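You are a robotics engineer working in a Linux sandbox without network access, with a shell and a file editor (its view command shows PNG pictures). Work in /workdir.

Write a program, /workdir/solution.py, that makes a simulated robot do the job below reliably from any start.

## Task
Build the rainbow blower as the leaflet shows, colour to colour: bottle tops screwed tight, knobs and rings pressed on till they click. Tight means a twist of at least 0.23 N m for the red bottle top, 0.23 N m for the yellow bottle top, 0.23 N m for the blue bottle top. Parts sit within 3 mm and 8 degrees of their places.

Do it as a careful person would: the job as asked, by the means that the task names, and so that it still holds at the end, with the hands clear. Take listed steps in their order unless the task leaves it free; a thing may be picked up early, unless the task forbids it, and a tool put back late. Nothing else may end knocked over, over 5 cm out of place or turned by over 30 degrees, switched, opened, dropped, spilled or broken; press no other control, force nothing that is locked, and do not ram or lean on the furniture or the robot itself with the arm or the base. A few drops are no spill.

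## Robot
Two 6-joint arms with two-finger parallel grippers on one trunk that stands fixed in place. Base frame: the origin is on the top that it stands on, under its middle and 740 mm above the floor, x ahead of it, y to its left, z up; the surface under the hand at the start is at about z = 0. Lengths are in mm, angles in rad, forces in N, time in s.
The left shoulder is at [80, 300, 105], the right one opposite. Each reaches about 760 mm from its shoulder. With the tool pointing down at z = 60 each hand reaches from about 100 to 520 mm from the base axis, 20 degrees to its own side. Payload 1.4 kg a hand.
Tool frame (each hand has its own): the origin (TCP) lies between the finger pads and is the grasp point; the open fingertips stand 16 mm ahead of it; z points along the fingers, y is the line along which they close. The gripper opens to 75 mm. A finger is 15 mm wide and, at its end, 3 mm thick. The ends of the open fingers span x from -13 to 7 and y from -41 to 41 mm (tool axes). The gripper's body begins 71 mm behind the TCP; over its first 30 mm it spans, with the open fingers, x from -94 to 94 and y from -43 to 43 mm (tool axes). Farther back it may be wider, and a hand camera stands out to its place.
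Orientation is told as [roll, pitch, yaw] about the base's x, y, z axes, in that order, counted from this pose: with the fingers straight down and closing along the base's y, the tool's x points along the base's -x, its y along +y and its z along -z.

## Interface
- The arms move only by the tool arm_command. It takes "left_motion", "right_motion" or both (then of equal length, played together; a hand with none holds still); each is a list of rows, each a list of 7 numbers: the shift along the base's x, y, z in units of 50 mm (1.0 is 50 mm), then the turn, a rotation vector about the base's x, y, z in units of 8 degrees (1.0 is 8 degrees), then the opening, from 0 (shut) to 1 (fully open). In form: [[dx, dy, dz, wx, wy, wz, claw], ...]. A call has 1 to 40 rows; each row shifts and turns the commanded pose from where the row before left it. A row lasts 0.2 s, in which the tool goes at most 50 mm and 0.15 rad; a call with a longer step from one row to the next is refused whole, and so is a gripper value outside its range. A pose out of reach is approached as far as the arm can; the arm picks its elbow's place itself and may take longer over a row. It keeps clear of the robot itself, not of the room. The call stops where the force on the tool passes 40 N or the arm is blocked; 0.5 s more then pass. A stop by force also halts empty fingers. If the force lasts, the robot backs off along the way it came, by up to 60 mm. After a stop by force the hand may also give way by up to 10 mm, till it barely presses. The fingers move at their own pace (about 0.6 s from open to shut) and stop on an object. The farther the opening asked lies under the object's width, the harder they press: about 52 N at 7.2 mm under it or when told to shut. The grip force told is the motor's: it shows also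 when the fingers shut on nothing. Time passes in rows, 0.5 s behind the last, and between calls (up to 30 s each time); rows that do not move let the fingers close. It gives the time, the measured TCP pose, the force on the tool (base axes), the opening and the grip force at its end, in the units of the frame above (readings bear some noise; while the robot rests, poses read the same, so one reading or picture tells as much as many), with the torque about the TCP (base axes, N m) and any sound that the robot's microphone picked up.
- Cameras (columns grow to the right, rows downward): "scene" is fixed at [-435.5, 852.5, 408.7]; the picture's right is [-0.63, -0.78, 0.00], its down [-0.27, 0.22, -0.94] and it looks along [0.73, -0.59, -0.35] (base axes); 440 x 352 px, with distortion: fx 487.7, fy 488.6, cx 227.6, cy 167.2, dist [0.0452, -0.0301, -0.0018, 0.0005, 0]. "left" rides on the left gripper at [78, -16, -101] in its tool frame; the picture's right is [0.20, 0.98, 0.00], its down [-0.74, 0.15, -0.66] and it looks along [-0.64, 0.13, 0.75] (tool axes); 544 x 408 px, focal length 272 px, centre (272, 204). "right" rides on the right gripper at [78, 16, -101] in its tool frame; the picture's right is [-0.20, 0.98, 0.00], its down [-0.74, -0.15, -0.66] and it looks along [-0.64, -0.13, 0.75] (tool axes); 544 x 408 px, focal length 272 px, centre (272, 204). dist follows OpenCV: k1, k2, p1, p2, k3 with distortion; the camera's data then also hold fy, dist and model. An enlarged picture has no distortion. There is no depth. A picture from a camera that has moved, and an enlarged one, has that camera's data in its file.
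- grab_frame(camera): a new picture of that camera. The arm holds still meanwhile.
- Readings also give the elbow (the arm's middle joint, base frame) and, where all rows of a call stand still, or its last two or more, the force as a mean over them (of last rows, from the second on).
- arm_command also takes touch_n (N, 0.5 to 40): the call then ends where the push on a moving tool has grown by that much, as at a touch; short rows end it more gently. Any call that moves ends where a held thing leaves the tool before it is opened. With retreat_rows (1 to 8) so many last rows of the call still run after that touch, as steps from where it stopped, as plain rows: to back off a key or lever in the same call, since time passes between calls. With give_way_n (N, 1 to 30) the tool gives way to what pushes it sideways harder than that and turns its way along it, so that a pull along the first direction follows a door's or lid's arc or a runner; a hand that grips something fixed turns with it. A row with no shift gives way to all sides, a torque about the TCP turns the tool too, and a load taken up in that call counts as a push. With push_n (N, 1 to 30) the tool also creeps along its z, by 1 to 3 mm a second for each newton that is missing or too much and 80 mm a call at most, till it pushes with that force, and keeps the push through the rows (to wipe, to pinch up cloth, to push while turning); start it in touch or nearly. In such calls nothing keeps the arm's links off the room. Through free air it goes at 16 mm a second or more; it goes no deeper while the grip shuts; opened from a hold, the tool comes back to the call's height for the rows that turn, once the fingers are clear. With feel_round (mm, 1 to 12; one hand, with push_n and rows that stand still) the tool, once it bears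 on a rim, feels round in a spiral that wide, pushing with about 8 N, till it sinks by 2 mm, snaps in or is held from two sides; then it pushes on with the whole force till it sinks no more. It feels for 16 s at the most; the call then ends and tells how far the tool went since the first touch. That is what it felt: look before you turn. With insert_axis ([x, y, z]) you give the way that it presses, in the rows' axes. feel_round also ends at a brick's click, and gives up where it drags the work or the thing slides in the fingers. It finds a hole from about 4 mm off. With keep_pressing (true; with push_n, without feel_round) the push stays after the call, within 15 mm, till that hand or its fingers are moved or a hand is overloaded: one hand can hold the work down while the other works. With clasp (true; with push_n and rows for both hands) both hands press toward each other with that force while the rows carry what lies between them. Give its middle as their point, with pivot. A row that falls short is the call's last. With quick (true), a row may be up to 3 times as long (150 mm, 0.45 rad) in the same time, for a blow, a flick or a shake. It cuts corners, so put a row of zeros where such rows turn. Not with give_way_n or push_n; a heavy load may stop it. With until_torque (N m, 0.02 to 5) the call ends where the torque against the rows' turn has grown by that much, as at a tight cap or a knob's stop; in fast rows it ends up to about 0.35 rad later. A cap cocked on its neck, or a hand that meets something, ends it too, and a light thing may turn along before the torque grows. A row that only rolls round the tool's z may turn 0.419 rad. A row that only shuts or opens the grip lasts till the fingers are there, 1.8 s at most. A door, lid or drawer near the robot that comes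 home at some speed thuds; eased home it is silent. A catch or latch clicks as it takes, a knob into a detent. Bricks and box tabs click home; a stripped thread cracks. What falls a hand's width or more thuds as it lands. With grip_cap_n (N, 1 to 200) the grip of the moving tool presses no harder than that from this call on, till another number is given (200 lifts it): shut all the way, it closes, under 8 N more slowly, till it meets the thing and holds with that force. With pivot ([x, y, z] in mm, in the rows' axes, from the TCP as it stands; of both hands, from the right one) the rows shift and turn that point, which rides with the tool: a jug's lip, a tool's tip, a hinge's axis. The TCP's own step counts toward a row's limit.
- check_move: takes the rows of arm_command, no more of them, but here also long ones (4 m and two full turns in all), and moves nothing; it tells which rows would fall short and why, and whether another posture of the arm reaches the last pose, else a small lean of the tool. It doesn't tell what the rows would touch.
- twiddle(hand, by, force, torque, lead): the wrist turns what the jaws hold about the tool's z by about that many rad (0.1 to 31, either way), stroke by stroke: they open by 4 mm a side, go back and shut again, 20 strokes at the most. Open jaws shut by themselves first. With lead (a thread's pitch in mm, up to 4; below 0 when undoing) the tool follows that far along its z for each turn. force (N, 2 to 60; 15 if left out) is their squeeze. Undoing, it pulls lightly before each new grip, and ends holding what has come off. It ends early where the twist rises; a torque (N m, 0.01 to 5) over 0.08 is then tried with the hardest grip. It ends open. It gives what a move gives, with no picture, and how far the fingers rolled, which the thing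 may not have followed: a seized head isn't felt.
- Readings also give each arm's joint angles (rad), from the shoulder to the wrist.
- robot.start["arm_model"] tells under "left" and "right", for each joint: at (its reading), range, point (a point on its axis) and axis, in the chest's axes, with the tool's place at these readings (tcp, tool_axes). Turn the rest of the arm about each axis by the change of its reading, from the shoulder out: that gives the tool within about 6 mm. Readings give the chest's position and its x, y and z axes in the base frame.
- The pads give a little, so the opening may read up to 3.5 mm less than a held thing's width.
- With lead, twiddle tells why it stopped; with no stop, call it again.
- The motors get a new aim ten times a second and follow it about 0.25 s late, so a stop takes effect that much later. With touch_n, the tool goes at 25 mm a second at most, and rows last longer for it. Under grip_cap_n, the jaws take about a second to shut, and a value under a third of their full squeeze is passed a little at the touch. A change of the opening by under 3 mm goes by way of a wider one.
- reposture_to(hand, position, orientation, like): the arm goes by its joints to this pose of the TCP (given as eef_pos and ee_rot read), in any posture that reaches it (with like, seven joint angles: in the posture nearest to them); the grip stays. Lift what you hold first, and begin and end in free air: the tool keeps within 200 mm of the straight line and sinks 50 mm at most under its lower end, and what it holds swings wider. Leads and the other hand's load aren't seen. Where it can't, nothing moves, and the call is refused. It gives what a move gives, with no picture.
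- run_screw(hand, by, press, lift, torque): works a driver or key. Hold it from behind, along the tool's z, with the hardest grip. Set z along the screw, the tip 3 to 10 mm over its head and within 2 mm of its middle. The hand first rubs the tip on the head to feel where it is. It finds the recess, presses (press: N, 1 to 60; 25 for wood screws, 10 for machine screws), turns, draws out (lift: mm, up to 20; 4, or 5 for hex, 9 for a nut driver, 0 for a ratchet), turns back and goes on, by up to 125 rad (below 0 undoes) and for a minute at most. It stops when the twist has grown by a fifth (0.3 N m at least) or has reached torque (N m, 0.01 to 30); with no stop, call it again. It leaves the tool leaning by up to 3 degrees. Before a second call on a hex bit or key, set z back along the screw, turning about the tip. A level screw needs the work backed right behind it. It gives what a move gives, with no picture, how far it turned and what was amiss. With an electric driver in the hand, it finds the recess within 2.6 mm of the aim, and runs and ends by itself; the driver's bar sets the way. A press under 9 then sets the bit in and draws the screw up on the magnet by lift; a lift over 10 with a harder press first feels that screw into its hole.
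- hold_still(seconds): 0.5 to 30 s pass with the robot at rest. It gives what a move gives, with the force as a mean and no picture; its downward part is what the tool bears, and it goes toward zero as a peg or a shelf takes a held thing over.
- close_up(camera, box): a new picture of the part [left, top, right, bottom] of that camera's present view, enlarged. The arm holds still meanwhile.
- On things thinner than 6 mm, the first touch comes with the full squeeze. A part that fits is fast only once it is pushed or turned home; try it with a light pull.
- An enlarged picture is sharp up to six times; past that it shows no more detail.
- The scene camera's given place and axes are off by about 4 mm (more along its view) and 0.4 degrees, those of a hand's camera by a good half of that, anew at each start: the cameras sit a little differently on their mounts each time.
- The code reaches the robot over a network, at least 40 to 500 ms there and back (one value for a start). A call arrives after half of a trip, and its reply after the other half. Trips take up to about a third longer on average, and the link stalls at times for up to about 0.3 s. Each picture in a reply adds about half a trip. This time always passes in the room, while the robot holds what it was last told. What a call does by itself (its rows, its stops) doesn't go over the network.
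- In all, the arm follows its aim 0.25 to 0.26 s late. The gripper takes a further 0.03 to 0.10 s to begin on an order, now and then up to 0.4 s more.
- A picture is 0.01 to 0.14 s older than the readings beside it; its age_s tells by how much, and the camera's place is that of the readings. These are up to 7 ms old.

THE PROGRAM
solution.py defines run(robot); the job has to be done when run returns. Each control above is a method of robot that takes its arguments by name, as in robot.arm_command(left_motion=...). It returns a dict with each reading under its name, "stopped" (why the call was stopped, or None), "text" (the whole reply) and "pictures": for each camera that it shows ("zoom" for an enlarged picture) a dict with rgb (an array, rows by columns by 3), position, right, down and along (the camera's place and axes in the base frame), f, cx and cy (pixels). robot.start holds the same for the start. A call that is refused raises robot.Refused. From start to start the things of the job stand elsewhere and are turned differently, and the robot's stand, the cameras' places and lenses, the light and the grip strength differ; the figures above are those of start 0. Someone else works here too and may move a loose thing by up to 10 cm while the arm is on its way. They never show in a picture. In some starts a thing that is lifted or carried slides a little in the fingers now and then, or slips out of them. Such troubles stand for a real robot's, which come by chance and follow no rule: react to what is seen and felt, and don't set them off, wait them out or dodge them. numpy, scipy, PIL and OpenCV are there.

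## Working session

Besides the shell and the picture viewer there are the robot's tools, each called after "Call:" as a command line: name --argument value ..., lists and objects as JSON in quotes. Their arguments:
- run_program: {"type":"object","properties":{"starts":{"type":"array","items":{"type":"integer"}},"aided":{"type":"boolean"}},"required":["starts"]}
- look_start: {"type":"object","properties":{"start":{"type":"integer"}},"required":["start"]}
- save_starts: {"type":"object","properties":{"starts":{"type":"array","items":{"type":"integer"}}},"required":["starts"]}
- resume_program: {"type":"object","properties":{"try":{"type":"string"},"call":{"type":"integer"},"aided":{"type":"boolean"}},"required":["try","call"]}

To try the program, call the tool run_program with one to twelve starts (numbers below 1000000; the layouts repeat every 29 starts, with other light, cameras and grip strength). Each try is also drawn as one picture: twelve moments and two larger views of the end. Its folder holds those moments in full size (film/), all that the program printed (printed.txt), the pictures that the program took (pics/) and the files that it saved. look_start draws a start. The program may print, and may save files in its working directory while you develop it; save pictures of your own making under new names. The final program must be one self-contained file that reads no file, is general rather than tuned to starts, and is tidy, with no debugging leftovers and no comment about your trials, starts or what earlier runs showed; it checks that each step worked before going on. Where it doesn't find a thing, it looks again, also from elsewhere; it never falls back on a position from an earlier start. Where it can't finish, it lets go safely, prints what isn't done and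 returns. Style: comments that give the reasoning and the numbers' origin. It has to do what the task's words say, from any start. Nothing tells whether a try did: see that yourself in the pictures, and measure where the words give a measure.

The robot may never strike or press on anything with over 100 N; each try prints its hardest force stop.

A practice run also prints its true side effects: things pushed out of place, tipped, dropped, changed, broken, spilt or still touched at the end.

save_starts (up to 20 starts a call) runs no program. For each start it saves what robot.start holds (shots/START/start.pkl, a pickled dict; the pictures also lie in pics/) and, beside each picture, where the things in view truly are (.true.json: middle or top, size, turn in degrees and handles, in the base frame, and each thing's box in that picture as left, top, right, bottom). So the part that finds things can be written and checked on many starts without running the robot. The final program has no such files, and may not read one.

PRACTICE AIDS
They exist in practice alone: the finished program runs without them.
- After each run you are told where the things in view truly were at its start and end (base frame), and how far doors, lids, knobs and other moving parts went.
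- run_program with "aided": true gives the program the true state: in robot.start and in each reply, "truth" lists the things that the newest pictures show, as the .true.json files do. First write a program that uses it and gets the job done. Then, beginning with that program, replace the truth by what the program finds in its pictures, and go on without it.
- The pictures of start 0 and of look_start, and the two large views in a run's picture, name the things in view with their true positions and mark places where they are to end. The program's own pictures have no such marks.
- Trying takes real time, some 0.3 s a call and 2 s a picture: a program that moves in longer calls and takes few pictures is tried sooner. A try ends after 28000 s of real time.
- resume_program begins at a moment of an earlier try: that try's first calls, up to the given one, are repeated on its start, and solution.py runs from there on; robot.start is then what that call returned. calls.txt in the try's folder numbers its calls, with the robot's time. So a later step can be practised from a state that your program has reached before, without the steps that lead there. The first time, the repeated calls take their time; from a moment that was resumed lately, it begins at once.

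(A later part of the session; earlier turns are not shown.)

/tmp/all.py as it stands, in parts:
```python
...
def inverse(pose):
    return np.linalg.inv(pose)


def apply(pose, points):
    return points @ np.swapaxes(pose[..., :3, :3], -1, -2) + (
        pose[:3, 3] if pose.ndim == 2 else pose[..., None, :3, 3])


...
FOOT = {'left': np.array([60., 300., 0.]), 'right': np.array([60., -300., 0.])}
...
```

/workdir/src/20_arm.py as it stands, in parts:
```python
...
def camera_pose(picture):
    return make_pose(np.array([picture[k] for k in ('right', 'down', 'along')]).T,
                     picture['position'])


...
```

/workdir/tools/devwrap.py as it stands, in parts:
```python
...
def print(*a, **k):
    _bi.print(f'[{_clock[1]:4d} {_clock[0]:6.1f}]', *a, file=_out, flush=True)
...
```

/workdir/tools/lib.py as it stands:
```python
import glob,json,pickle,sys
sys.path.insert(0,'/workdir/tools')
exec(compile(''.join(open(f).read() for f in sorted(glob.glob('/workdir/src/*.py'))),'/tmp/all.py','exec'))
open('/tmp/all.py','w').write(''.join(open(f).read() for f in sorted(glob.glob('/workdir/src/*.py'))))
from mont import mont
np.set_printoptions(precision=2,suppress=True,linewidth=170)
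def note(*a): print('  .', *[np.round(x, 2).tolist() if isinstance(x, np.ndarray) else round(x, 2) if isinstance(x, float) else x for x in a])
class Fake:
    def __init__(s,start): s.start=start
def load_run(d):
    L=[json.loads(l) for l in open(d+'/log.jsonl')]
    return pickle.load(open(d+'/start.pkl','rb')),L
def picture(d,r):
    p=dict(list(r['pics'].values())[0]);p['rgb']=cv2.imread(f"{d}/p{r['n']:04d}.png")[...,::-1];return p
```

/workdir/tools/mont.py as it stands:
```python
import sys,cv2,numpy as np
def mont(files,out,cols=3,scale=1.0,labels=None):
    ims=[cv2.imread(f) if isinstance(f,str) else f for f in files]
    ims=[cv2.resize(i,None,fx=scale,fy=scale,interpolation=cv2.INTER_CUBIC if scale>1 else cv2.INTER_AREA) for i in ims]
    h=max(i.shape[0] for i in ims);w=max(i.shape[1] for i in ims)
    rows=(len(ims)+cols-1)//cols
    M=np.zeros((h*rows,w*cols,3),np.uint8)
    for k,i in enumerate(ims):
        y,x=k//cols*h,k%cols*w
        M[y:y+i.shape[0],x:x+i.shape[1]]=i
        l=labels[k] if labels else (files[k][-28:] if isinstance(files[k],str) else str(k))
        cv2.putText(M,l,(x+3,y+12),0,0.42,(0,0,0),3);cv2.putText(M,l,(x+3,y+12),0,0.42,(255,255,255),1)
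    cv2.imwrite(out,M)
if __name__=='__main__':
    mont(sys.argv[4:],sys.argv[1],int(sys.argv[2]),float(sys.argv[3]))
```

Call:
run_program --starts '[0,2,4,7,8,10,12,15,21,3]' --aided true

```text
start 0: the program ran to its end; ended at 60 s after 45 calls; force stops 0; side effects: none; picture: runs/011_start0/film.png
truly, at the start (base frame, mm): air box middle [309.0, 223.0, 23.0], turned -94.0 degrees; check valve middle [152.0, 439.0, 14.0], turned -10.0 degrees; red terry pad middle [261.0, -152.0, 7.0], turned 54.0 degrees; check valve middle [135.0, 576.0, 14.0], turned 124.0 degrees; yellow terry pad middle [421.0, -127.0, 7.0], turned -45.0 degrees; check valve middle [343.0, 529.0, 14.0], turned 175.0 degrees; blue terry pad middle [540.0, 328.0, 7.0], turned 107.0 degrees; red tap knob middle [189.0, -19.0, 10.0], turned -176.0 degrees; red bottle top middle [174.0, 278.0, 42.0], turned -159.0 degrees; red clamp ring middle [335.0, 436.0, 11.0], turned -141.0 degrees; yellow tap knob middle [317.0, -59.0, 10.0], turned -84.0 degrees; yellow bottle top middle [124.0, 31.0, 42.0], turned 133.0 degrees; yellow clamp ring middle [67.0, 481.0, 11.0], turned 15.0 degrees; blue tap knob middle [110.0, -39.0, 10.0], turned 144.0 degrees; blue bottle top middle [484.0, 31.0, 42.0], turned 80.0 degrees; blue clamp ring middle [422.0, 543.0, 11.0], turned 27.0 degrees
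truly, at the end (base frame, mm): air box middle [309.0, 223.0, 23.0], turned -94.0 degrees; check valve middle [152.0, 439.0, 14.0], turned -10.0 degrees; red terry pad middle [261.0, -152.0, 7.0], turned 54.0 degrees; check valve middle [135.0, 576.0, 14.0], turned 124.0 degrees; yellow terry pad middle [421.0, -127.0, 7.0], turned -45.0 degrees; check valve middle [343.0, 529.0, 14.0], turned 175.0 degrees; blue terry pad middle [540.0, 328.0, 7.0], turned 107.0 degrees; red tap knob middle [189.0, -19.0, 10.0], turned -176.0 degrees; red bottle top middle [174.0, 278.0, 42.0], turned -159.0 degrees; red clamp ring middle [335.0, 436.0, 11.0], turned -141.0 degrees; yellow tap knob middle [317.0, -59.0, 10.0], turned -84.0 degrees; yellow bottle top middle [124.0, 31.0, 42.0], turned 133.0 degrees; yellow clamp ring middle [67.0, 481.0, 11.0], turned 15.0 degrees; blue tap knob middle [110.0, -39.0, 10.0], turned 144.0 degrees; blue bottle top middle [484.0, 31.0, 42.0], turned 80.0 degrees; blue clamp ring middle [422.0, 543.0, 11.0], turned 27.0 degrees
real 69 cpu 0 sim 60 calls 45

start 2: the program ran to its end; ended at 57 s after 45 calls; force stops 0; side effects: none; picture: runs/011_start2/film.png
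truly, at the start (base frame, mm): air box middle [317.0, 282.0, 23.0], turned -95.0 degrees; check valve middle [206.0, 274.0, 14.0], turned 92.0 degrees; red terry pad middle [251.0, -176.0, 7.0], turned -102.0 degrees; check valve middle [174.0, 157.0, 14.0], turned -68.0 degrees; yellow terry pad middle [140.0, -69.0, 7.0], turned -132.0 degrees; blue terry pad middle [377.0, -84.0, 7.0], turned 26.0 degrees; red tap knob middle [125.0, 58.0, 10.0], turned -100.0 degrees; red bottle top middle [506.0, 147.0, 42.0], turned 77.0 degrees; red clamp ring middle [236.0, 619.0, 11.0], turned 61.0 degrees; yellow tap knob middle [441.0, -16.0, 10.0], turned -105.0 degrees; yellow bottle top middle [306.0, 14.0, 42.0], turned 86.0 degrees; yellow clamp ring middle [433.0, 665.0, 11.0], turned 169.0 degrees; blue tap knob middle [496.0, 41.0, 10.0], turned -178.0 degrees; blue bottle top middle [503.0, 462.0, 42.0], turned -29.0 degrees; bottle top holder middle [469.0, 322.0, 11.0], turned -96.0 degrees; leaflet middle [672.0, 359.0, 133.0], turned -93.0 degrees
truly, at the end (base frame, mm): air box middle [317.0, 282.0, 23.0], turned -95.0 degrees; check valve middle [206.0, 274.0, 14.0], turned 92.0 degrees; red terry pad middle [251.0, -176.0, 7.0], turned -102.0 degrees; check valve middle [174.0, 157.0, 14.0], turned -68.0 degrees; yellow terry pad middle [140.0, -69.0, 7.0], turned -132.0 degrees; check valve middle [344.0, 568.0, 14.0], turned 9.0 degrees; blue terry pad middle [377.0, -84.0, 7.0], turned 26.0 degrees; red tap knob middle [125.0, 58.0, 10.0], turned -100.0 degrees; red bottle top middle [506.0, 147.0, 42.0], turned 77.0 degrees; red clamp ring middle [236.0, 619.0, 11.0], turned 61.0 degrees; yellow tap knob middle [441.0, -16.0, 10.0], turned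 -105.0 degrees; yellow bottle top middle [306.0, 14.0, 42.0], turned 86.0 degrees; yellow clamp ring middle [433.0, 665.0, 11.0], turned 169.0 degrees; blue tap knob middle [496.0, 41.0, 10.0], turned -178.0 degrees; blue bottle top middle [503.0, 462.0, 42.0], turned -29.0 degrees; blue clamp ring middle [179.0, 424.0, 11.0], turned -37.0 degrees
real 66 cpu 0 sim 57 calls 45

start 4: the program ran to its end; ended at 62 s after 45 calls; force stops 0; side effects: none; picture: runs/011_start4/film.png
truly, at the start (base frame, mm): air box middle [308.0, -74.0, 23.0], turned -95.0 degrees; check valve middle [323.0, 245.0, 14.0], turned 173.0 degrees; red terry pad middle [115.0, -178.0, 7.0], turned -37.0 degrees; check valve middle [334.0, 382.0, 14.0], turned 63.0 degrees; yellow terry pad middle [185.0, -286.0, 7.0], turned -22.0 degrees; check valve middle [375.0, 162.0, 14.0], turned -159.0 degrees; blue terry pad middle [368.0, -338.0, 7.0], turned 33.0 degrees; red tap knob middle [197.0, -88.0, 10.0], turned -167.0 degrees; red bottle top middle [436.0, -32.0, 48.0], turned -94.0 degrees; red clamp ring middle [428.0, 254.0, 11.0], turned -43.0 degrees; yellow tap knob middle [243.0, -419.0, 10.0], turned -173.0 degrees; yellow bottle top middle [146.0, 16.0, 42.0], turned -9.0 degrees; yellow clamp ring middle [121.0, 146.0, 11.0], turned -39.0 degrees; blue tap knob middle [487.0, -264.0, 10.0], turned -79.0 degrees; blue bottle top middle [495.0, 36.0, 42.0], turned -75.0 degrees; blue clamp ring middle [181.0, 256.0, 11.0], turned -157.0 degrees
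truly, at the end (base frame, mm): air box middle [308.0, -74.0, 23.0], turned -95.0 degrees; check valve middle [323.0, 245.0, 14.0], turned 173.0 degrees; red terry pad middle [115.0, -178.0, 7.0], turned -37.0 degrees; check valve middle [334.0, 382.0, 14.0], turned 63.0 degrees; yellow terry pad middle [185.0, -286.0, 7.0], turned -22.0 degrees; check valve middle [375.0, 162.0, 14.0], turned -159.0 degrees; blue terry pad middle [368.0, -338.0, 7.0], turned 33.0 degrees; red tap knob middle [197.0, -88.0, 10.0], turned -167.0 degrees; red bottle top middle [436.0, -32.0, 48.0], turned -94.0 degrees; red clamp ring middle [428.0, 254.0, 11.0], turned -43.0 degrees; yellow tap knob middle [243.0, -419.0, 10.0], turned -173.0 degrees; yellow bottle top middle [146.0, 16.0, 42.0], turned -9.0 degrees; yellow clamp ring middle [121.0, 146.0, 11.0], turned -39.0 degrees; blue tap knob middle [487.0, -264.0, 10.0], turned -79.0 degrees; blue bottle top middle [495.0, 36.0, 42.0], turned -75.0 degrees; blue clamp ring middle [181.0, 256.0, 11.0], turned -157.0 degrees
real 65 cpu 0 sim 62 calls 45

start 7: the program ran to its end; ended at 59 s after 45 calls; force stops 0; side effects: none; picture: runs/011_start7/film.png
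truly, at the start (base frame, mm): air box middle [300.0, -260.0, 23.0], turned -90.0 degrees; red terry pad middle [359.0, -484.0, 7.0], turned 104.0 degrees; check valve middle [398.0, 29.0, 14.0], turned -81.0 degrees; yellow terry pad middle [441.0, -524.0, 7.0], turned -17.0 degrees; check valve middle [425.0, 109.0, 14.0], turned 13.0 degrees; blue terry pad middle [525.0, -594.0, 7.0], turned 169.0 degrees; red tap knob middle [266.0, -495.0, 10.0], turned 135.0 degrees; red bottle top middle [127.0, -458.0, 42.0], turned -142.0 degrees; red clamp ring middle [501.0, 64.0, 11.0], turned -7.0 degrees; yellow tap knob middle [322.0, -605.0, 10.0], turned 67.0 degrees; yellow bottle top middle [510.0, -413.0, 42.0], turned -136.0 degrees; blue tap knob middle [157.0, -607.0, 10.0], turned 109.0 degrees; blue bottle top middle [172.0, -314.0, 42.0], turned -14.0 degrees; blue clamp ring middle [528.0, -109.0, 11.0], turned 79.0 degrees; bottle top holder middle [445.0, -250.0, 11.0], turned -90.0 degrees
truly, at the end (base frame, mm): air box middle [300.0, -260.0, 23.0], turned -90.0 degrees; red terry pad middle [359.0, -484.0, 7.0], turned 104.0 degrees; check valve middle [398.0, 29.0, 14.0], turned -81.0 degrees; yellow terry pad middle [441.0, -524.0, 7.0], turned -17.0 degrees; check valve middle [425.0, 109.0, 14.0], turned 13.0 degrees; blue terry pad middle [525.0, -594.0, 7.0], turned 169.0 degrees; red tap knob middle [266.0, -495.0, 10.0], turned 135.0 degrees; red bottle top middle [127.0, -458.0, 42.0], turned -142.0 degrees; red clamp ring middle [501.0, 64.0, 11.0], turned -7.0 degrees; yellow tap knob middle [322.0, -605.0, 10.0], turned 67.0 degrees; yellow bottle top middle [510.0, -413.0, 42.0], turned -136.0 degrees; yellow clamp ring middle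 [217.0, -48.0, 11.0], turned -1.0 degrees; blue tap knob middle [157.0, -607.0, 10.0], turned 109.0 degrees; blue bottle top middle [172.0, -314.0, 42.0], turned -14.0 degrees; blue clamp ring middle [528.0, -109.0, 11.0], turned 79.0 degrees; bottle top holder middle [445.0, -250.0, 11.0], turned -90.0 degrees
real 61 cpu 0 sim 59 calls 45

start 8: the program ran to its end; ended at 70 s after 50 calls; force stops 0; side effects: none; picture: runs/011_start8/film.png
truly, at the start (base frame, mm): air box middle [300.0, 40.0, 23.0], turned -90.0 degrees; check valve middle [140.0, 364.0, 14.0], turned -131.0 degrees; red terry pad middle [162.0, -17.0, 7.0], turned 159.0 degrees; check valve middle [72.0, 140.0, 14.0], turned -112.0 degrees; yellow terry pad middle [255.0, -164.0, 7.0], turned -131.0 degrees; check valve middle [518.0, 189.0, 14.0], turned 4.0 degrees; blue terry pad middle [262.0, -317.0, 7.0], turned 89.0 degrees; red tap knob middle [468.0, -223.0, 10.0], turned 45.0 degrees; red bottle top middle [505.0, -147.0, 42.0], turned 104.0 degrees; red clamp ring middle [424.0, 290.0, 11.0], turned 179.0 degrees; yellow tap knob middle [403.0, -166.0, 10.0], turned -151.0 degrees; yellow bottle top middle [382.0, 157.0, 42.0], turned -163.0 degrees; yellow clamp ring middle [159.0, 133.0, 11.0], turned -151.0 degrees; blue tap knob middle [182.0, -102.0, 10.0], turned -128.0 degrees; blue bottle top middle [528.0, 374.0, 42.0], turned -175.0 degrees; blue clamp ring middle [269.0, 264.0, 11.0], turned 99.0 degrees
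truly, at the end (base frame, mm): air box middle [300.0, 40.0, 23.0], turned -90.0 degrees; check valve middle [140.0, 364.0, 14.0], turned -131.0 degrees; red terry pad middle [162.0, -17.0, 7.0], turned 159.0 degrees; check valve middle [72.0, 140.0, 14.0], turned -112.0 degrees; yellow terry pad middle [255.0, -164.0, 7.0], turned -131.0 degrees; check valve middle [518.0, 189.0, 14.0], turned 4.0 degrees; blue terry pad middle [262.0, -317.0, 7.0], turned 89.0 degrees; red tap knob middle [468.0, -223.0, 10.0], turned 45.0 degrees; red bottle top middle [505.0, -147.0, 42.0], turned 104.0 degrees; red clamp ring middle [424.0, 290.0, 11.0], turned 179.0 degrees; yellow tap knob middle [403.0, -166.0, 10.0], turned -151.0 degrees; yellow bottle top middle [382.0, 157.0, 42.0], turned -163.0 degrees; yellow clamp ring middle [159.0, 133.0, 11.0], turned -151.0 degrees; blue tap knob middle [182.0, -102.0, 10.0], turned -128.0 degrees; blue bottle top middle [528.0, 374.0, 42.0], turned -175.0 degrees; blue clamp ring middle [269.0, 264.0, 11.0], turned 99.0 degrees
real 77 cpu 0 sim 70 calls 50

start 10: the program ran to its end; ended at 77 s after 45 calls; force stops 0; side effects: none; picture: runs/011_start10/film.png
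truly, at the start (base frame, mm): air box middle [225.0, -76.0, 23.0], turned 141.0 degrees; check valve middle [470.0, 95.0, 14.0], turned -86.0 degrees; red terry pad middle [408.0, -434.0, 7.0], turned -7.0 degrees; check valve middle [109.0, 114.0, 14.0], turned 70.0 degrees; yellow terry pad middle [305.0, -457.0, 7.0], turned 177.0 degrees; check valve middle [228.0, 238.0, 14.0], turned -78.0 degrees; blue terry pad middle [338.0, -330.0, 7.0], turned -133.0 degrees; red tap knob middle [554.0, -231.0, 10.0], turned 93.0 degrees; red bottle top middle [433.0, 38.0, 42.0], turned 87.0 degrees; red clamp ring middle [321.0, 353.0, 11.0], turned 166.0 degrees; yellow tap knob middle [477.0, -284.0, 10.0], turned -3.0 degrees; yellow bottle top middle [549.0, -169.0, 42.0], turned -75.0 degrees; yellow clamp ring middle [401.0, 151.0, 11.0], turned 7.0 degrees; blue tap knob middle [178.0, -426.0, 10.0], turned 109.0 degrees; blue bottle top middle [535.0, 152.0, 42.0], turned 65.0 degrees; blue clamp ring middle [264.0, 123.0, 11.0], turned -6.0 degrees
truly, at the end (base frame, mm): air box middle [225.0, -76.0, 23.0], turned 141.0 degrees; check valve middle [470.0, 95.0, 14.0], turned -86.0 degrees; red terry pad middle [408.0, -434.0, 7.0], turned -7.0 degrees; check valve middle [109.0, 114.0, 14.0], turned 70.0 degrees; yellow terry pad middle [305.0, -457.0, 7.0], turned 177.0 degrees; check valve middle [228.0, 238.0, 14.0], turned -78.0 degrees; blue terry pad middle [338.0, -330.0, 7.0], turned -133.0 degrees; red tap knob middle [554.0, -231.0, 10.0], turned 93.0 degrees; red bottle top middle [433.0, 38.0, 42.0], turned 87.0 degrees; red clamp ring middle [321.0, 353.0, 11.0], turned 166.0 degrees; yellow tap knob middle [477.0, -284.0, 10.0], turned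 -3.0 degrees; yellow bottle top middle [549.0, -169.0, 42.0], turned -75.0 degrees; yellow clamp ring middle [401.0, 151.0, 11.0], turned 7.0 degrees; blue tap knob middle [178.0, -426.0, 10.0], turned 109.0 degrees; blue bottle top middle [535.0, 152.0, 42.0], turned 65.0 degrees; blue clamp ring middle [264.0, 123.0, 11.0], turned -6.0 degrees
real 74 cpu 0 sim 77 calls 45

start 12: the program ran to its end; ended at 68 s after 45 calls; force stops 0; side effects: none; picture: runs/011_start12/film.png
truly, at the start (base frame, mm): air box middle [198.0, -124.0, 23.0], turned 179.0 degrees; check valve middle [93.0, 183.0, 14.0], turned -67.0 degrees; check valve middle [512.0, 14.0, 14.0], turned 22.0 degrees; yellow terry pad middle [556.0, -311.0, 7.0], turned 174.0 degrees; check valve middle [255.0, -17.0, 14.0], turned -15.0 degrees; blue terry pad middle [346.0, -313.0, 7.0], turned -169.0 degrees; red tap knob middle [195.0, -259.0, 10.0], turned -52.0 degrees; red bottle top middle [531.0, 233.0, 42.0], turned 67.0 degrees; red clamp ring middle [295.0, 357.0, 11.0], turned -149.0 degrees; yellow tap knob middle [333.0, -425.0, 10.0], turned -87.0 degrees; yellow bottle top middle [526.0, -84.0, 42.0], turned 174.0 degrees; yellow clamp ring middle [269.0, 98.0, 11.0], turned 131.0 degrees; blue tap knob middle [364.0, 42.0, 10.0], turned 103.0 degrees; blue bottle top middle [532.0, -174.0, 42.0], turned -39.0 degrees; blue clamp ring middle [268.0, 201.0, 11.0], turned -48.0 degrees; bottle top holder middle [445.0, -50.0, 11.0], turned -90.0 degrees
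truly, at the end (base frame, mm): air box middle [198.0, -124.0, 23.0], turned 179.0 degrees; check valve middle [93.0, 183.0, 14.0], turned -67.0 degrees; red terry pad middle [228.0, -441.0, 7.0], turned 13.0 degrees; check valve middle [512.0, 14.0, 14.0], turned 22.0 degrees; yellow terry pad middle [556.0, -311.0, 7.0], turned 174.0 degrees; check valve middle [255.0, -17.0, 14.0], turned -15.0 degrees; blue terry pad middle [346.0, -313.0, 7.0], turned -169.0 degrees; red tap knob middle [195.0, -259.0, 10.0], turned -52.0 degrees; red bottle top middle [531.0, 233.0, 42.0], turned 67.0 degrees; red clamp ring middle [295.0, 357.0, 11.0], turned -149.0 degrees; yellow tap knob middle [333.0, -425.0, 10.0], turned -87.0 degrees; yellow bottle top middle [526.0, -84.0, 42.0], turned 174.0 degrees; yellow clamp ring middle [269.0, 98.0, 11.0], turned 131.0 degrees; blue tap knob middle [364.0, 42.0, 10.0], turned 103.0 degrees; blue bottle top middle [532.0, -174.0, 42.0], turned -39.0 degrees; blue clamp ring middle [268.0, 201.0, 11.0], turned -48.0 degrees
real 72 cpu 0 sim 68 calls 45

start 15: the program ran to its end; ended at 72 s after 45 calls; force stops 0; side effects: none; picture: runs/011_start15/film.png
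truly, at the start (base frame, mm): air box middle [242.0, 69.0, 23.0], turned -91.0 degrees; check valve middle [299.0, 309.0, 14.0], turned -107.0 degrees; red terry pad middle [201.0, -231.0, 7.0], turned 86.0 degrees; check valve middle [475.0, 322.0, 14.0], turned 34.0 degrees; yellow terry pad middle [396.0, -107.0, 7.0], turned 158.0 degrees; check valve middle [132.0, 256.0, 14.0], turned -26.0 degrees; blue terry pad middle [135.0, -69.0, 7.0], turned -100.0 degrees; red bottle top middle [367.0, 7.0, 26.0], turned 145.0 degrees; red clamp ring middle [379.0, 314.0, 11.0], turned -74.0 degrees; yellow tap knob middle [198.0, -118.0, 10.0], turned 150.0 degrees; yellow bottle top middle [107.0, 78.0, 42.0], turned 139.0 degrees; yellow clamp ring middle [50.0, 487.0, 11.0], turned 66.0 degrees; blue tap knob middle [302.0, -192.0, 10.0], turned 58.0 degrees; blue bottle top middle [462.0, 413.0, 42.0], turned -63.0 degrees; blue clamp ring middle [204.0, 383.0, 11.0], turned -18.0 degrees; bottle top holder middle [414.0, 131.0, 11.0], turned -80.0 degrees
truly, at the end (base frame, mm): air box middle [242.0, 69.0, 23.0], turned -91.0 degrees; check valve middle [299.0, 309.0, 14.0], turned -107.0 degrees; red terry pad middle [201.0, -231.0, 7.0], turned 86.0 degrees; check valve middle [475.0, 322.0, 14.0], turned 34.0 degrees; yellow terry pad middle [396.0, -107.0, 7.0], turned 158.0 degrees; check valve middle [132.0, 256.0, 14.0], turned -26.0 degrees; blue terry pad middle [135.0, -69.0, 7.0], turned -100.0 degrees; red tap knob middle [273.0, -259.0, 10.0], turned 0.0 degrees; red bottle top middle [367.0, 7.0, 26.0], turned 145.0 degrees; red clamp ring middle [379.0, 314.0, 11.0], turned -74.0 degrees; yellow tap knob middle [198.0, -118.0, 10.0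], turned 150.0 degrees; yellow bottle top middle [107.0, 78.0, 42.0], turned 139.0 degrees; yellow clamp ring middle [50.0, 487.0, 11.0], turned 66.0 degrees; blue tap knob middle [302.0, -192.0, 10.0], turned 58.0 degrees; blue bottle top middle [462.0, 413.0, 42.0], turned -63.0 degrees; blue clamp ring middle [204.0, 383.0, 11.0], turned -18.0 degrees
real 73 cpu 0 sim 71 calls 45

start 21: the program ran to its end; ended at 70 s after 45 calls; force stops 0; side effects: none; picture: runs/011_start21/film.png
truly, at the start (base frame, mm): air box middle [195.0, 62.0, 23.0], turned -69.0 degrees; check valve middle [199.0, 282.0, 14.0], turned -6.0 degrees; red terry pad middle [337.0, -169.0, 7.0], turned -16.0 degrees; check valve middle [421.0, 278.0, 14.0], turned 127.0 degrees; yellow terry pad middle [320.0, -276.0, 7.0], turned 82.0 degrees; check valve middle [396.0, 373.0, 14.0], turned -1.0 degrees; blue terry pad middle [158.0, -178.0, 7.0], turned -133.0 degrees; red tap knob middle [233.0, -166.0, 10.0], turned -114.0 degrees; red bottle top middle [398.0, 67.0, 48.0], turned -86.0 degrees; red clamp ring middle [318.0, 389.0, 11.0], turned -91.0 degrees; yellow tap knob middle [499.0, -87.0, 10.0], turned 151.0 degrees; yellow bottle top middle [526.0, -2.0, 42.0], turned -20.0 degrees; yellow clamp ring middle [298.0, 279.0, 11.0], turned 60.0 degrees; blue tap knob middle [56.0, -181.0, 10.0], turned 89.0 degrees; blue bottle top middle [509.0, 140.0, 42.0], turned -94.0 degrees; blue clamp ring middle [163.0, 399.0, 11.0], turned -104.0 degrees
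truly, at the end (base frame, mm): air box middle [195.0, 62.0, 23.0], turned -69.0 degrees; check valve middle [199.0, 282.0, 14.0], turned -6.0 degrees; red terry pad middle [337.0, -169.0, 7.0], turned -16.0 degrees; check valve middle [421.0, 278.0, 14.0], turned 127.0 degrees; yellow terry pad middle [320.0, -276.0, 7.0], turned 82.0 degrees; check valve middle [396.0, 373.0, 14.0], turned -1.0 degrees; blue terry pad middle [158.0, -178.0, 7.0], turned -133.0 degrees; red tap knob middle [233.0, -166.0, 10.0], turned -114.0 degrees; red bottle top middle [398.0, 67.0, 48.0], turned -86.0 degrees; red clamp ring middle [318.0, 389.0, 11.0], turned -91.0 degrees; yellow tap knob middle [499.0, -87.0, 10.0], turned 151.0 degrees; yellow bottle top middle [526.0, -2.0, 42.0], turned -20.0 degrees; yellow clamp ring middle [298.0, 279.0, 11.0], turned 60.0 degrees; blue tap knob middle [56.0, -181.0, 10.0], turned 89.0 degrees; blue bottle top middle [509.0, 140.0, 42.0], turned -94.0 degrees; blue clamp ring middle [163.0, 399.0, 11.0], turned -104.0 degrees
real 76 cpu 0 sim 69 calls 45

start 3: the program ran to its end; ended at 59 s after 45 calls; force stops 0; side effects: none; picture: runs/011_start3/film.png
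truly, at the start (base frame, mm): air box middle [310.0, -147.0, 23.0], turned -98.0 degrees; check valve middle [492.0, 112.0, 14.0], turned 151.0 degrees; red terry pad middle [160.0, -377.0, 7.0], turned 61.0 degrees; check valve middle [216.0, 154.0, 14.0], turned 164.0 degrees; yellow terry pad middle [352.0, -378.0, 7.0], turned -23.0 degrees; check valve middle [213.0, 238.0, 14.0], turned 105.0 degrees; blue terry pad middle [207.0, -462.0, 7.0], turned -159.0 degrees; red bottle top middle [135.0, -182.0, 42.0], turned -178.0 degrees; red clamp ring middle [375.0, 84.0, 11.0], turned 64.0 degrees; yellow tap knob middle [525.0, -475.0, 10.0], turned 21.0 degrees; yellow bottle top middle [455.0, -394.0, 42.0], turned -101.0 degrees; yellow clamp ring middle [139.0, -43.0, 11.0], turned 128.0 degrees; blue tap knob middle [313.0, -536.0, 10.0], turned -155.0 degrees; blue bottle top middle [517.0, -162.0, 42.0], turned -1.0 degrees; blue clamp ring middle [383.0, 232.0, 11.0], turned 31.0 degrees; bottle top holder middle [445.0, -150.0, 11.0], turned -90.0 degrees
truly, at the end (base frame, mm): air box middle [310.0, -147.0, 23.0], turned -98.0 degrees; check valve middle [492.0, 112.0, 14.0], turned 151.0 degrees; red terry pad middle [160.0, -377.0, 7.0], turned 61.0 degrees; check valve middle [216.0, 154.0, 14.0], turned 164.0 degrees; yellow terry pad middle [352.0, -378.0, 7.0], turned -23.0 degrees; check valve middle [213.0, 238.0, 14.0], turned 105.0 degrees; blue terry pad middle [207.0, -462.0, 7.0], turned -159.0 degrees; red bottle top middle [135.0, -182.0, 42.0], turned -178.0 degrees; red clamp ring middle [375.0, 84.0, 11.0], turned 64.0 degrees; yellow tap knob middle [525.0, -475.0, 10.0], turned 21.0 degrees; yellow bottle top middle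 [455.0, -394.0, 42.0], turned -101.0 degrees; yellow clamp ring middle [139.0, -43.0, 11.0], turned 128.0 degrees; blue tap knob middle [313.0, -536.0, 10.0], turned -155.0 degrees; blue bottle top middle [517.0, -162.0, 42.0], turned -1.0 degrees; blue clamp ring middle [383.0, 232.0, 11.0], turned 31.0 degrees; bottle top holder middle [445.0, -150.0, 11.0], turned -90.0 degrees
real 67 cpu 0 sim 59 calls 45
```

```bash
cd /workdir; ls runs/011_start8; python3 tools/mont.py view/a.png 4 0.85 $(ls runs/011_start8/p0*.png | head -12)
```

```text
calls.txt
film
film.png
log.jsonl
out.txt
p0002.png
p0004.png
p0006.png
p0008.png
p0010.png
p0012.png
p0014.png
p0016.png
p0018.png
p0020.png
p0022.png
p0024.png
p0027.png
p0029.png
p0031.png
p0033.png
p0035.png
p0037.png
p0039.png
p0041.png
p0043.png
p0045.png
p0047.png
p0049.png
pics
printed.txt
solution.py
start.pkl
```

View /workdir/view/a.png

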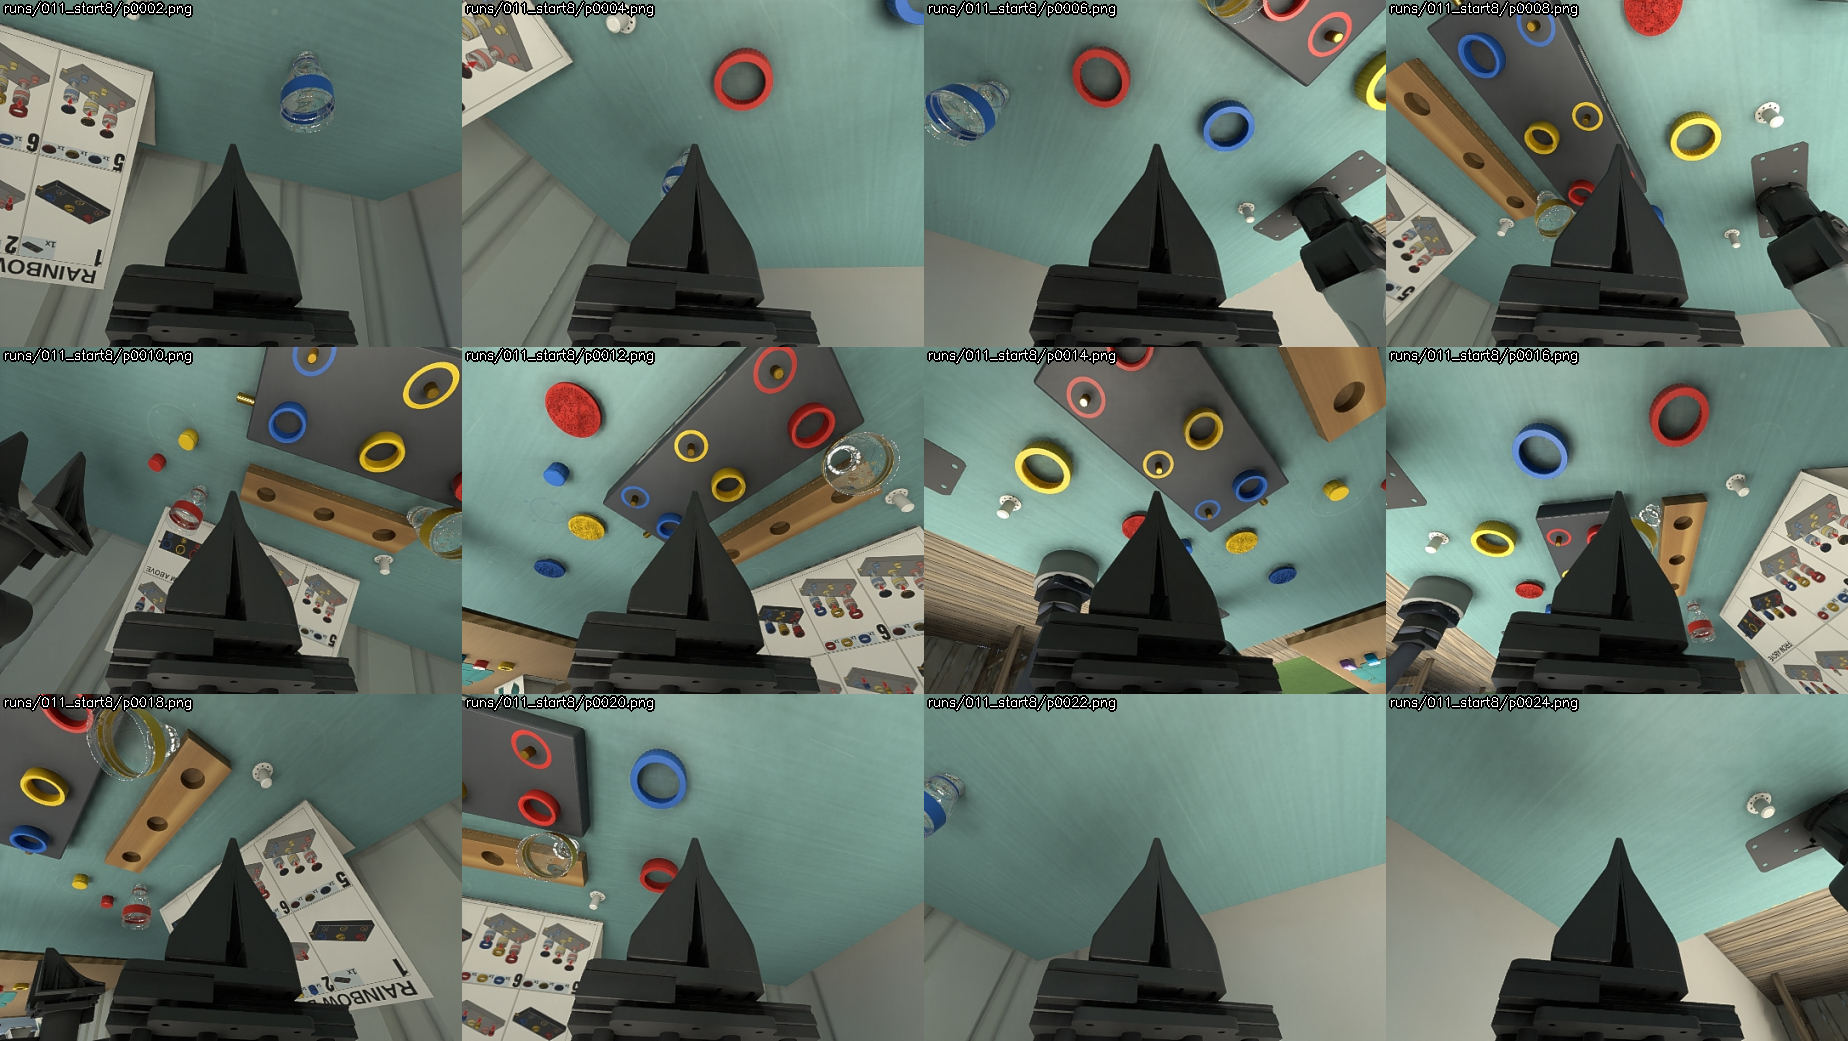

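```bash
cd /workdir; cat > /tmp/t.py <<'E'
exec(open('/workdir/tools/lib.py').read())
ims=[]
for st in (0,2,4,7,8,10,12,15,21,3):
    d=f'/workdir/runs/011_start{st}';s,L=load_run(d)
    for side in FOOT:
        P=[picture(d,r)['rgb'] for r in L if r['call']=='grab_frame' and r['args']['camera']==side]
        px=np.vstack([p[:200:4,::4].reshape(-1,3) for p in P]).astype(float);l=np.log(px+6);a=l[:,0]-l[:,1];b=l[:,2]-l[:,1]
        m=(a<-.08)&(abs(b)<.25)
        f=np.vstack([p[270:300,225:260].reshape(-1,3) for p in P]).mean(0)
        print(st,side,'mat',np.median(a[m]).round(2),np.median(b[m]).round(2),np.percentile(a[m],[5,95]),np.percentile(px[m,0],[5,50,95]),'fing',f.round(0))
    # valve crops
    k=0
    for r in L:
        if r['call']=='grab_frame':
            p=picture(d,r);C=camera_pose(p)
            for t in r['truth']:
                if 'valve' in t['name']:
                    c=apply(inverse(C),np.array([t['centre']]))[0];u=(c[:2]/c[2]*272+[272,204]).astype(int)
                    if 32<u[0]<510 and 32<u[1]<200 and k<4: ims.append(np.ascontiguousarray(p['rgb'][u[1]-32:u[1]+32,u[0]-32:u[0]+32,::-1]));k+=1
mont(ims,'/workdir/view/a.png',10,2.6,labels=['']*len(ims))
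E
python3 /tmp/t.py
```

```text
0 left mat -0.19 -0.08 [-0.22 -0.13] [ 67. 101. 141.] fing [37. 38. 34.]
0 right mat -0.18 -0.07 [-0.22 -0.12] [ 73. 112. 148.] fing [48. 48. 44.]
2 left mat -0.24 -0.02 [-0.26 -0.19] [ 65.  99. 125.] fing [46. 46. 46.]
2 right mat -0.25 -0.05 [-0.27 -0.21] [ 81. 101. 121.] fing [48. 49. 46.]
4 left mat -0.22 -0.04 [-0.24 -0.17] [ 63.  87. 117.] fing [39. 39. 37.]
4 right mat -0.23 -0.03 [-0.26 -0.19] [ 67.  94. 115.] fing [41. 42. 40.]
7 left mat -0.21 -0.09 [-0.23 -0.16] [ 76. 101. 126.] fing [47. 46. 42.]
7 right mat -0.25 -0.08 [-0.28 -0.18] [ 52.  88. 123.] fing [42. 43. 40.]
8 left mat -0.23 -0.07 [-0.26 -0.17] [ 70. 107. 151.] fing [38. 41. 38.]
8 right mat -0.22 -0.08 [-0.27 -0.15] [ 57.  94. 131.] fing [29. 31. 28.]
10 left mat -0.25 -0.1 [-0.28 -0.19] [ 61.  88. 119.] fing [37. 40. 35.]
10 right mat -0.2 -0.09 [-0.23 -0.16] [ 64.  95. 128.] fing [39. 40. 36.]
12 left mat -0.16 -0.12 [-0.18 -0.12] [ 68.  91. 121.] fing [39. 37. 32.]
12 right mat -0.15 -0.11 [-0.17 -0.12] [ 90. 121. 157.] fing [53. 49. 44.]
15 left mat -0.17 -0.07 [-0.2  -0.11] [ 77. 118. 172.] fing [54. 52. 49.]
15 right mat -0.16 -0.06 [-0.19 -0.1 ] [ 87. 119. 154.] fing [53. 51. 48.]
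21 left mat -0.18 -0.05 [-0.2  -0.12] [ 51.  89. 128.] fing [38. 37. 36.]
21 right mat -0.18 -0.03 [-0.21 -0.12] [ 63.  99. 135.] fing [38. 38. 38.]
3 left mat -0.23 -0.07 [-0.25 -0.18] [ 75.  95. 124.] fing [40. 42. 39.]
3 right mat -0.22 -0.07 [-0.25 -0.16] [ 58.  88. 109.] fing [33. 34. 31.]
```

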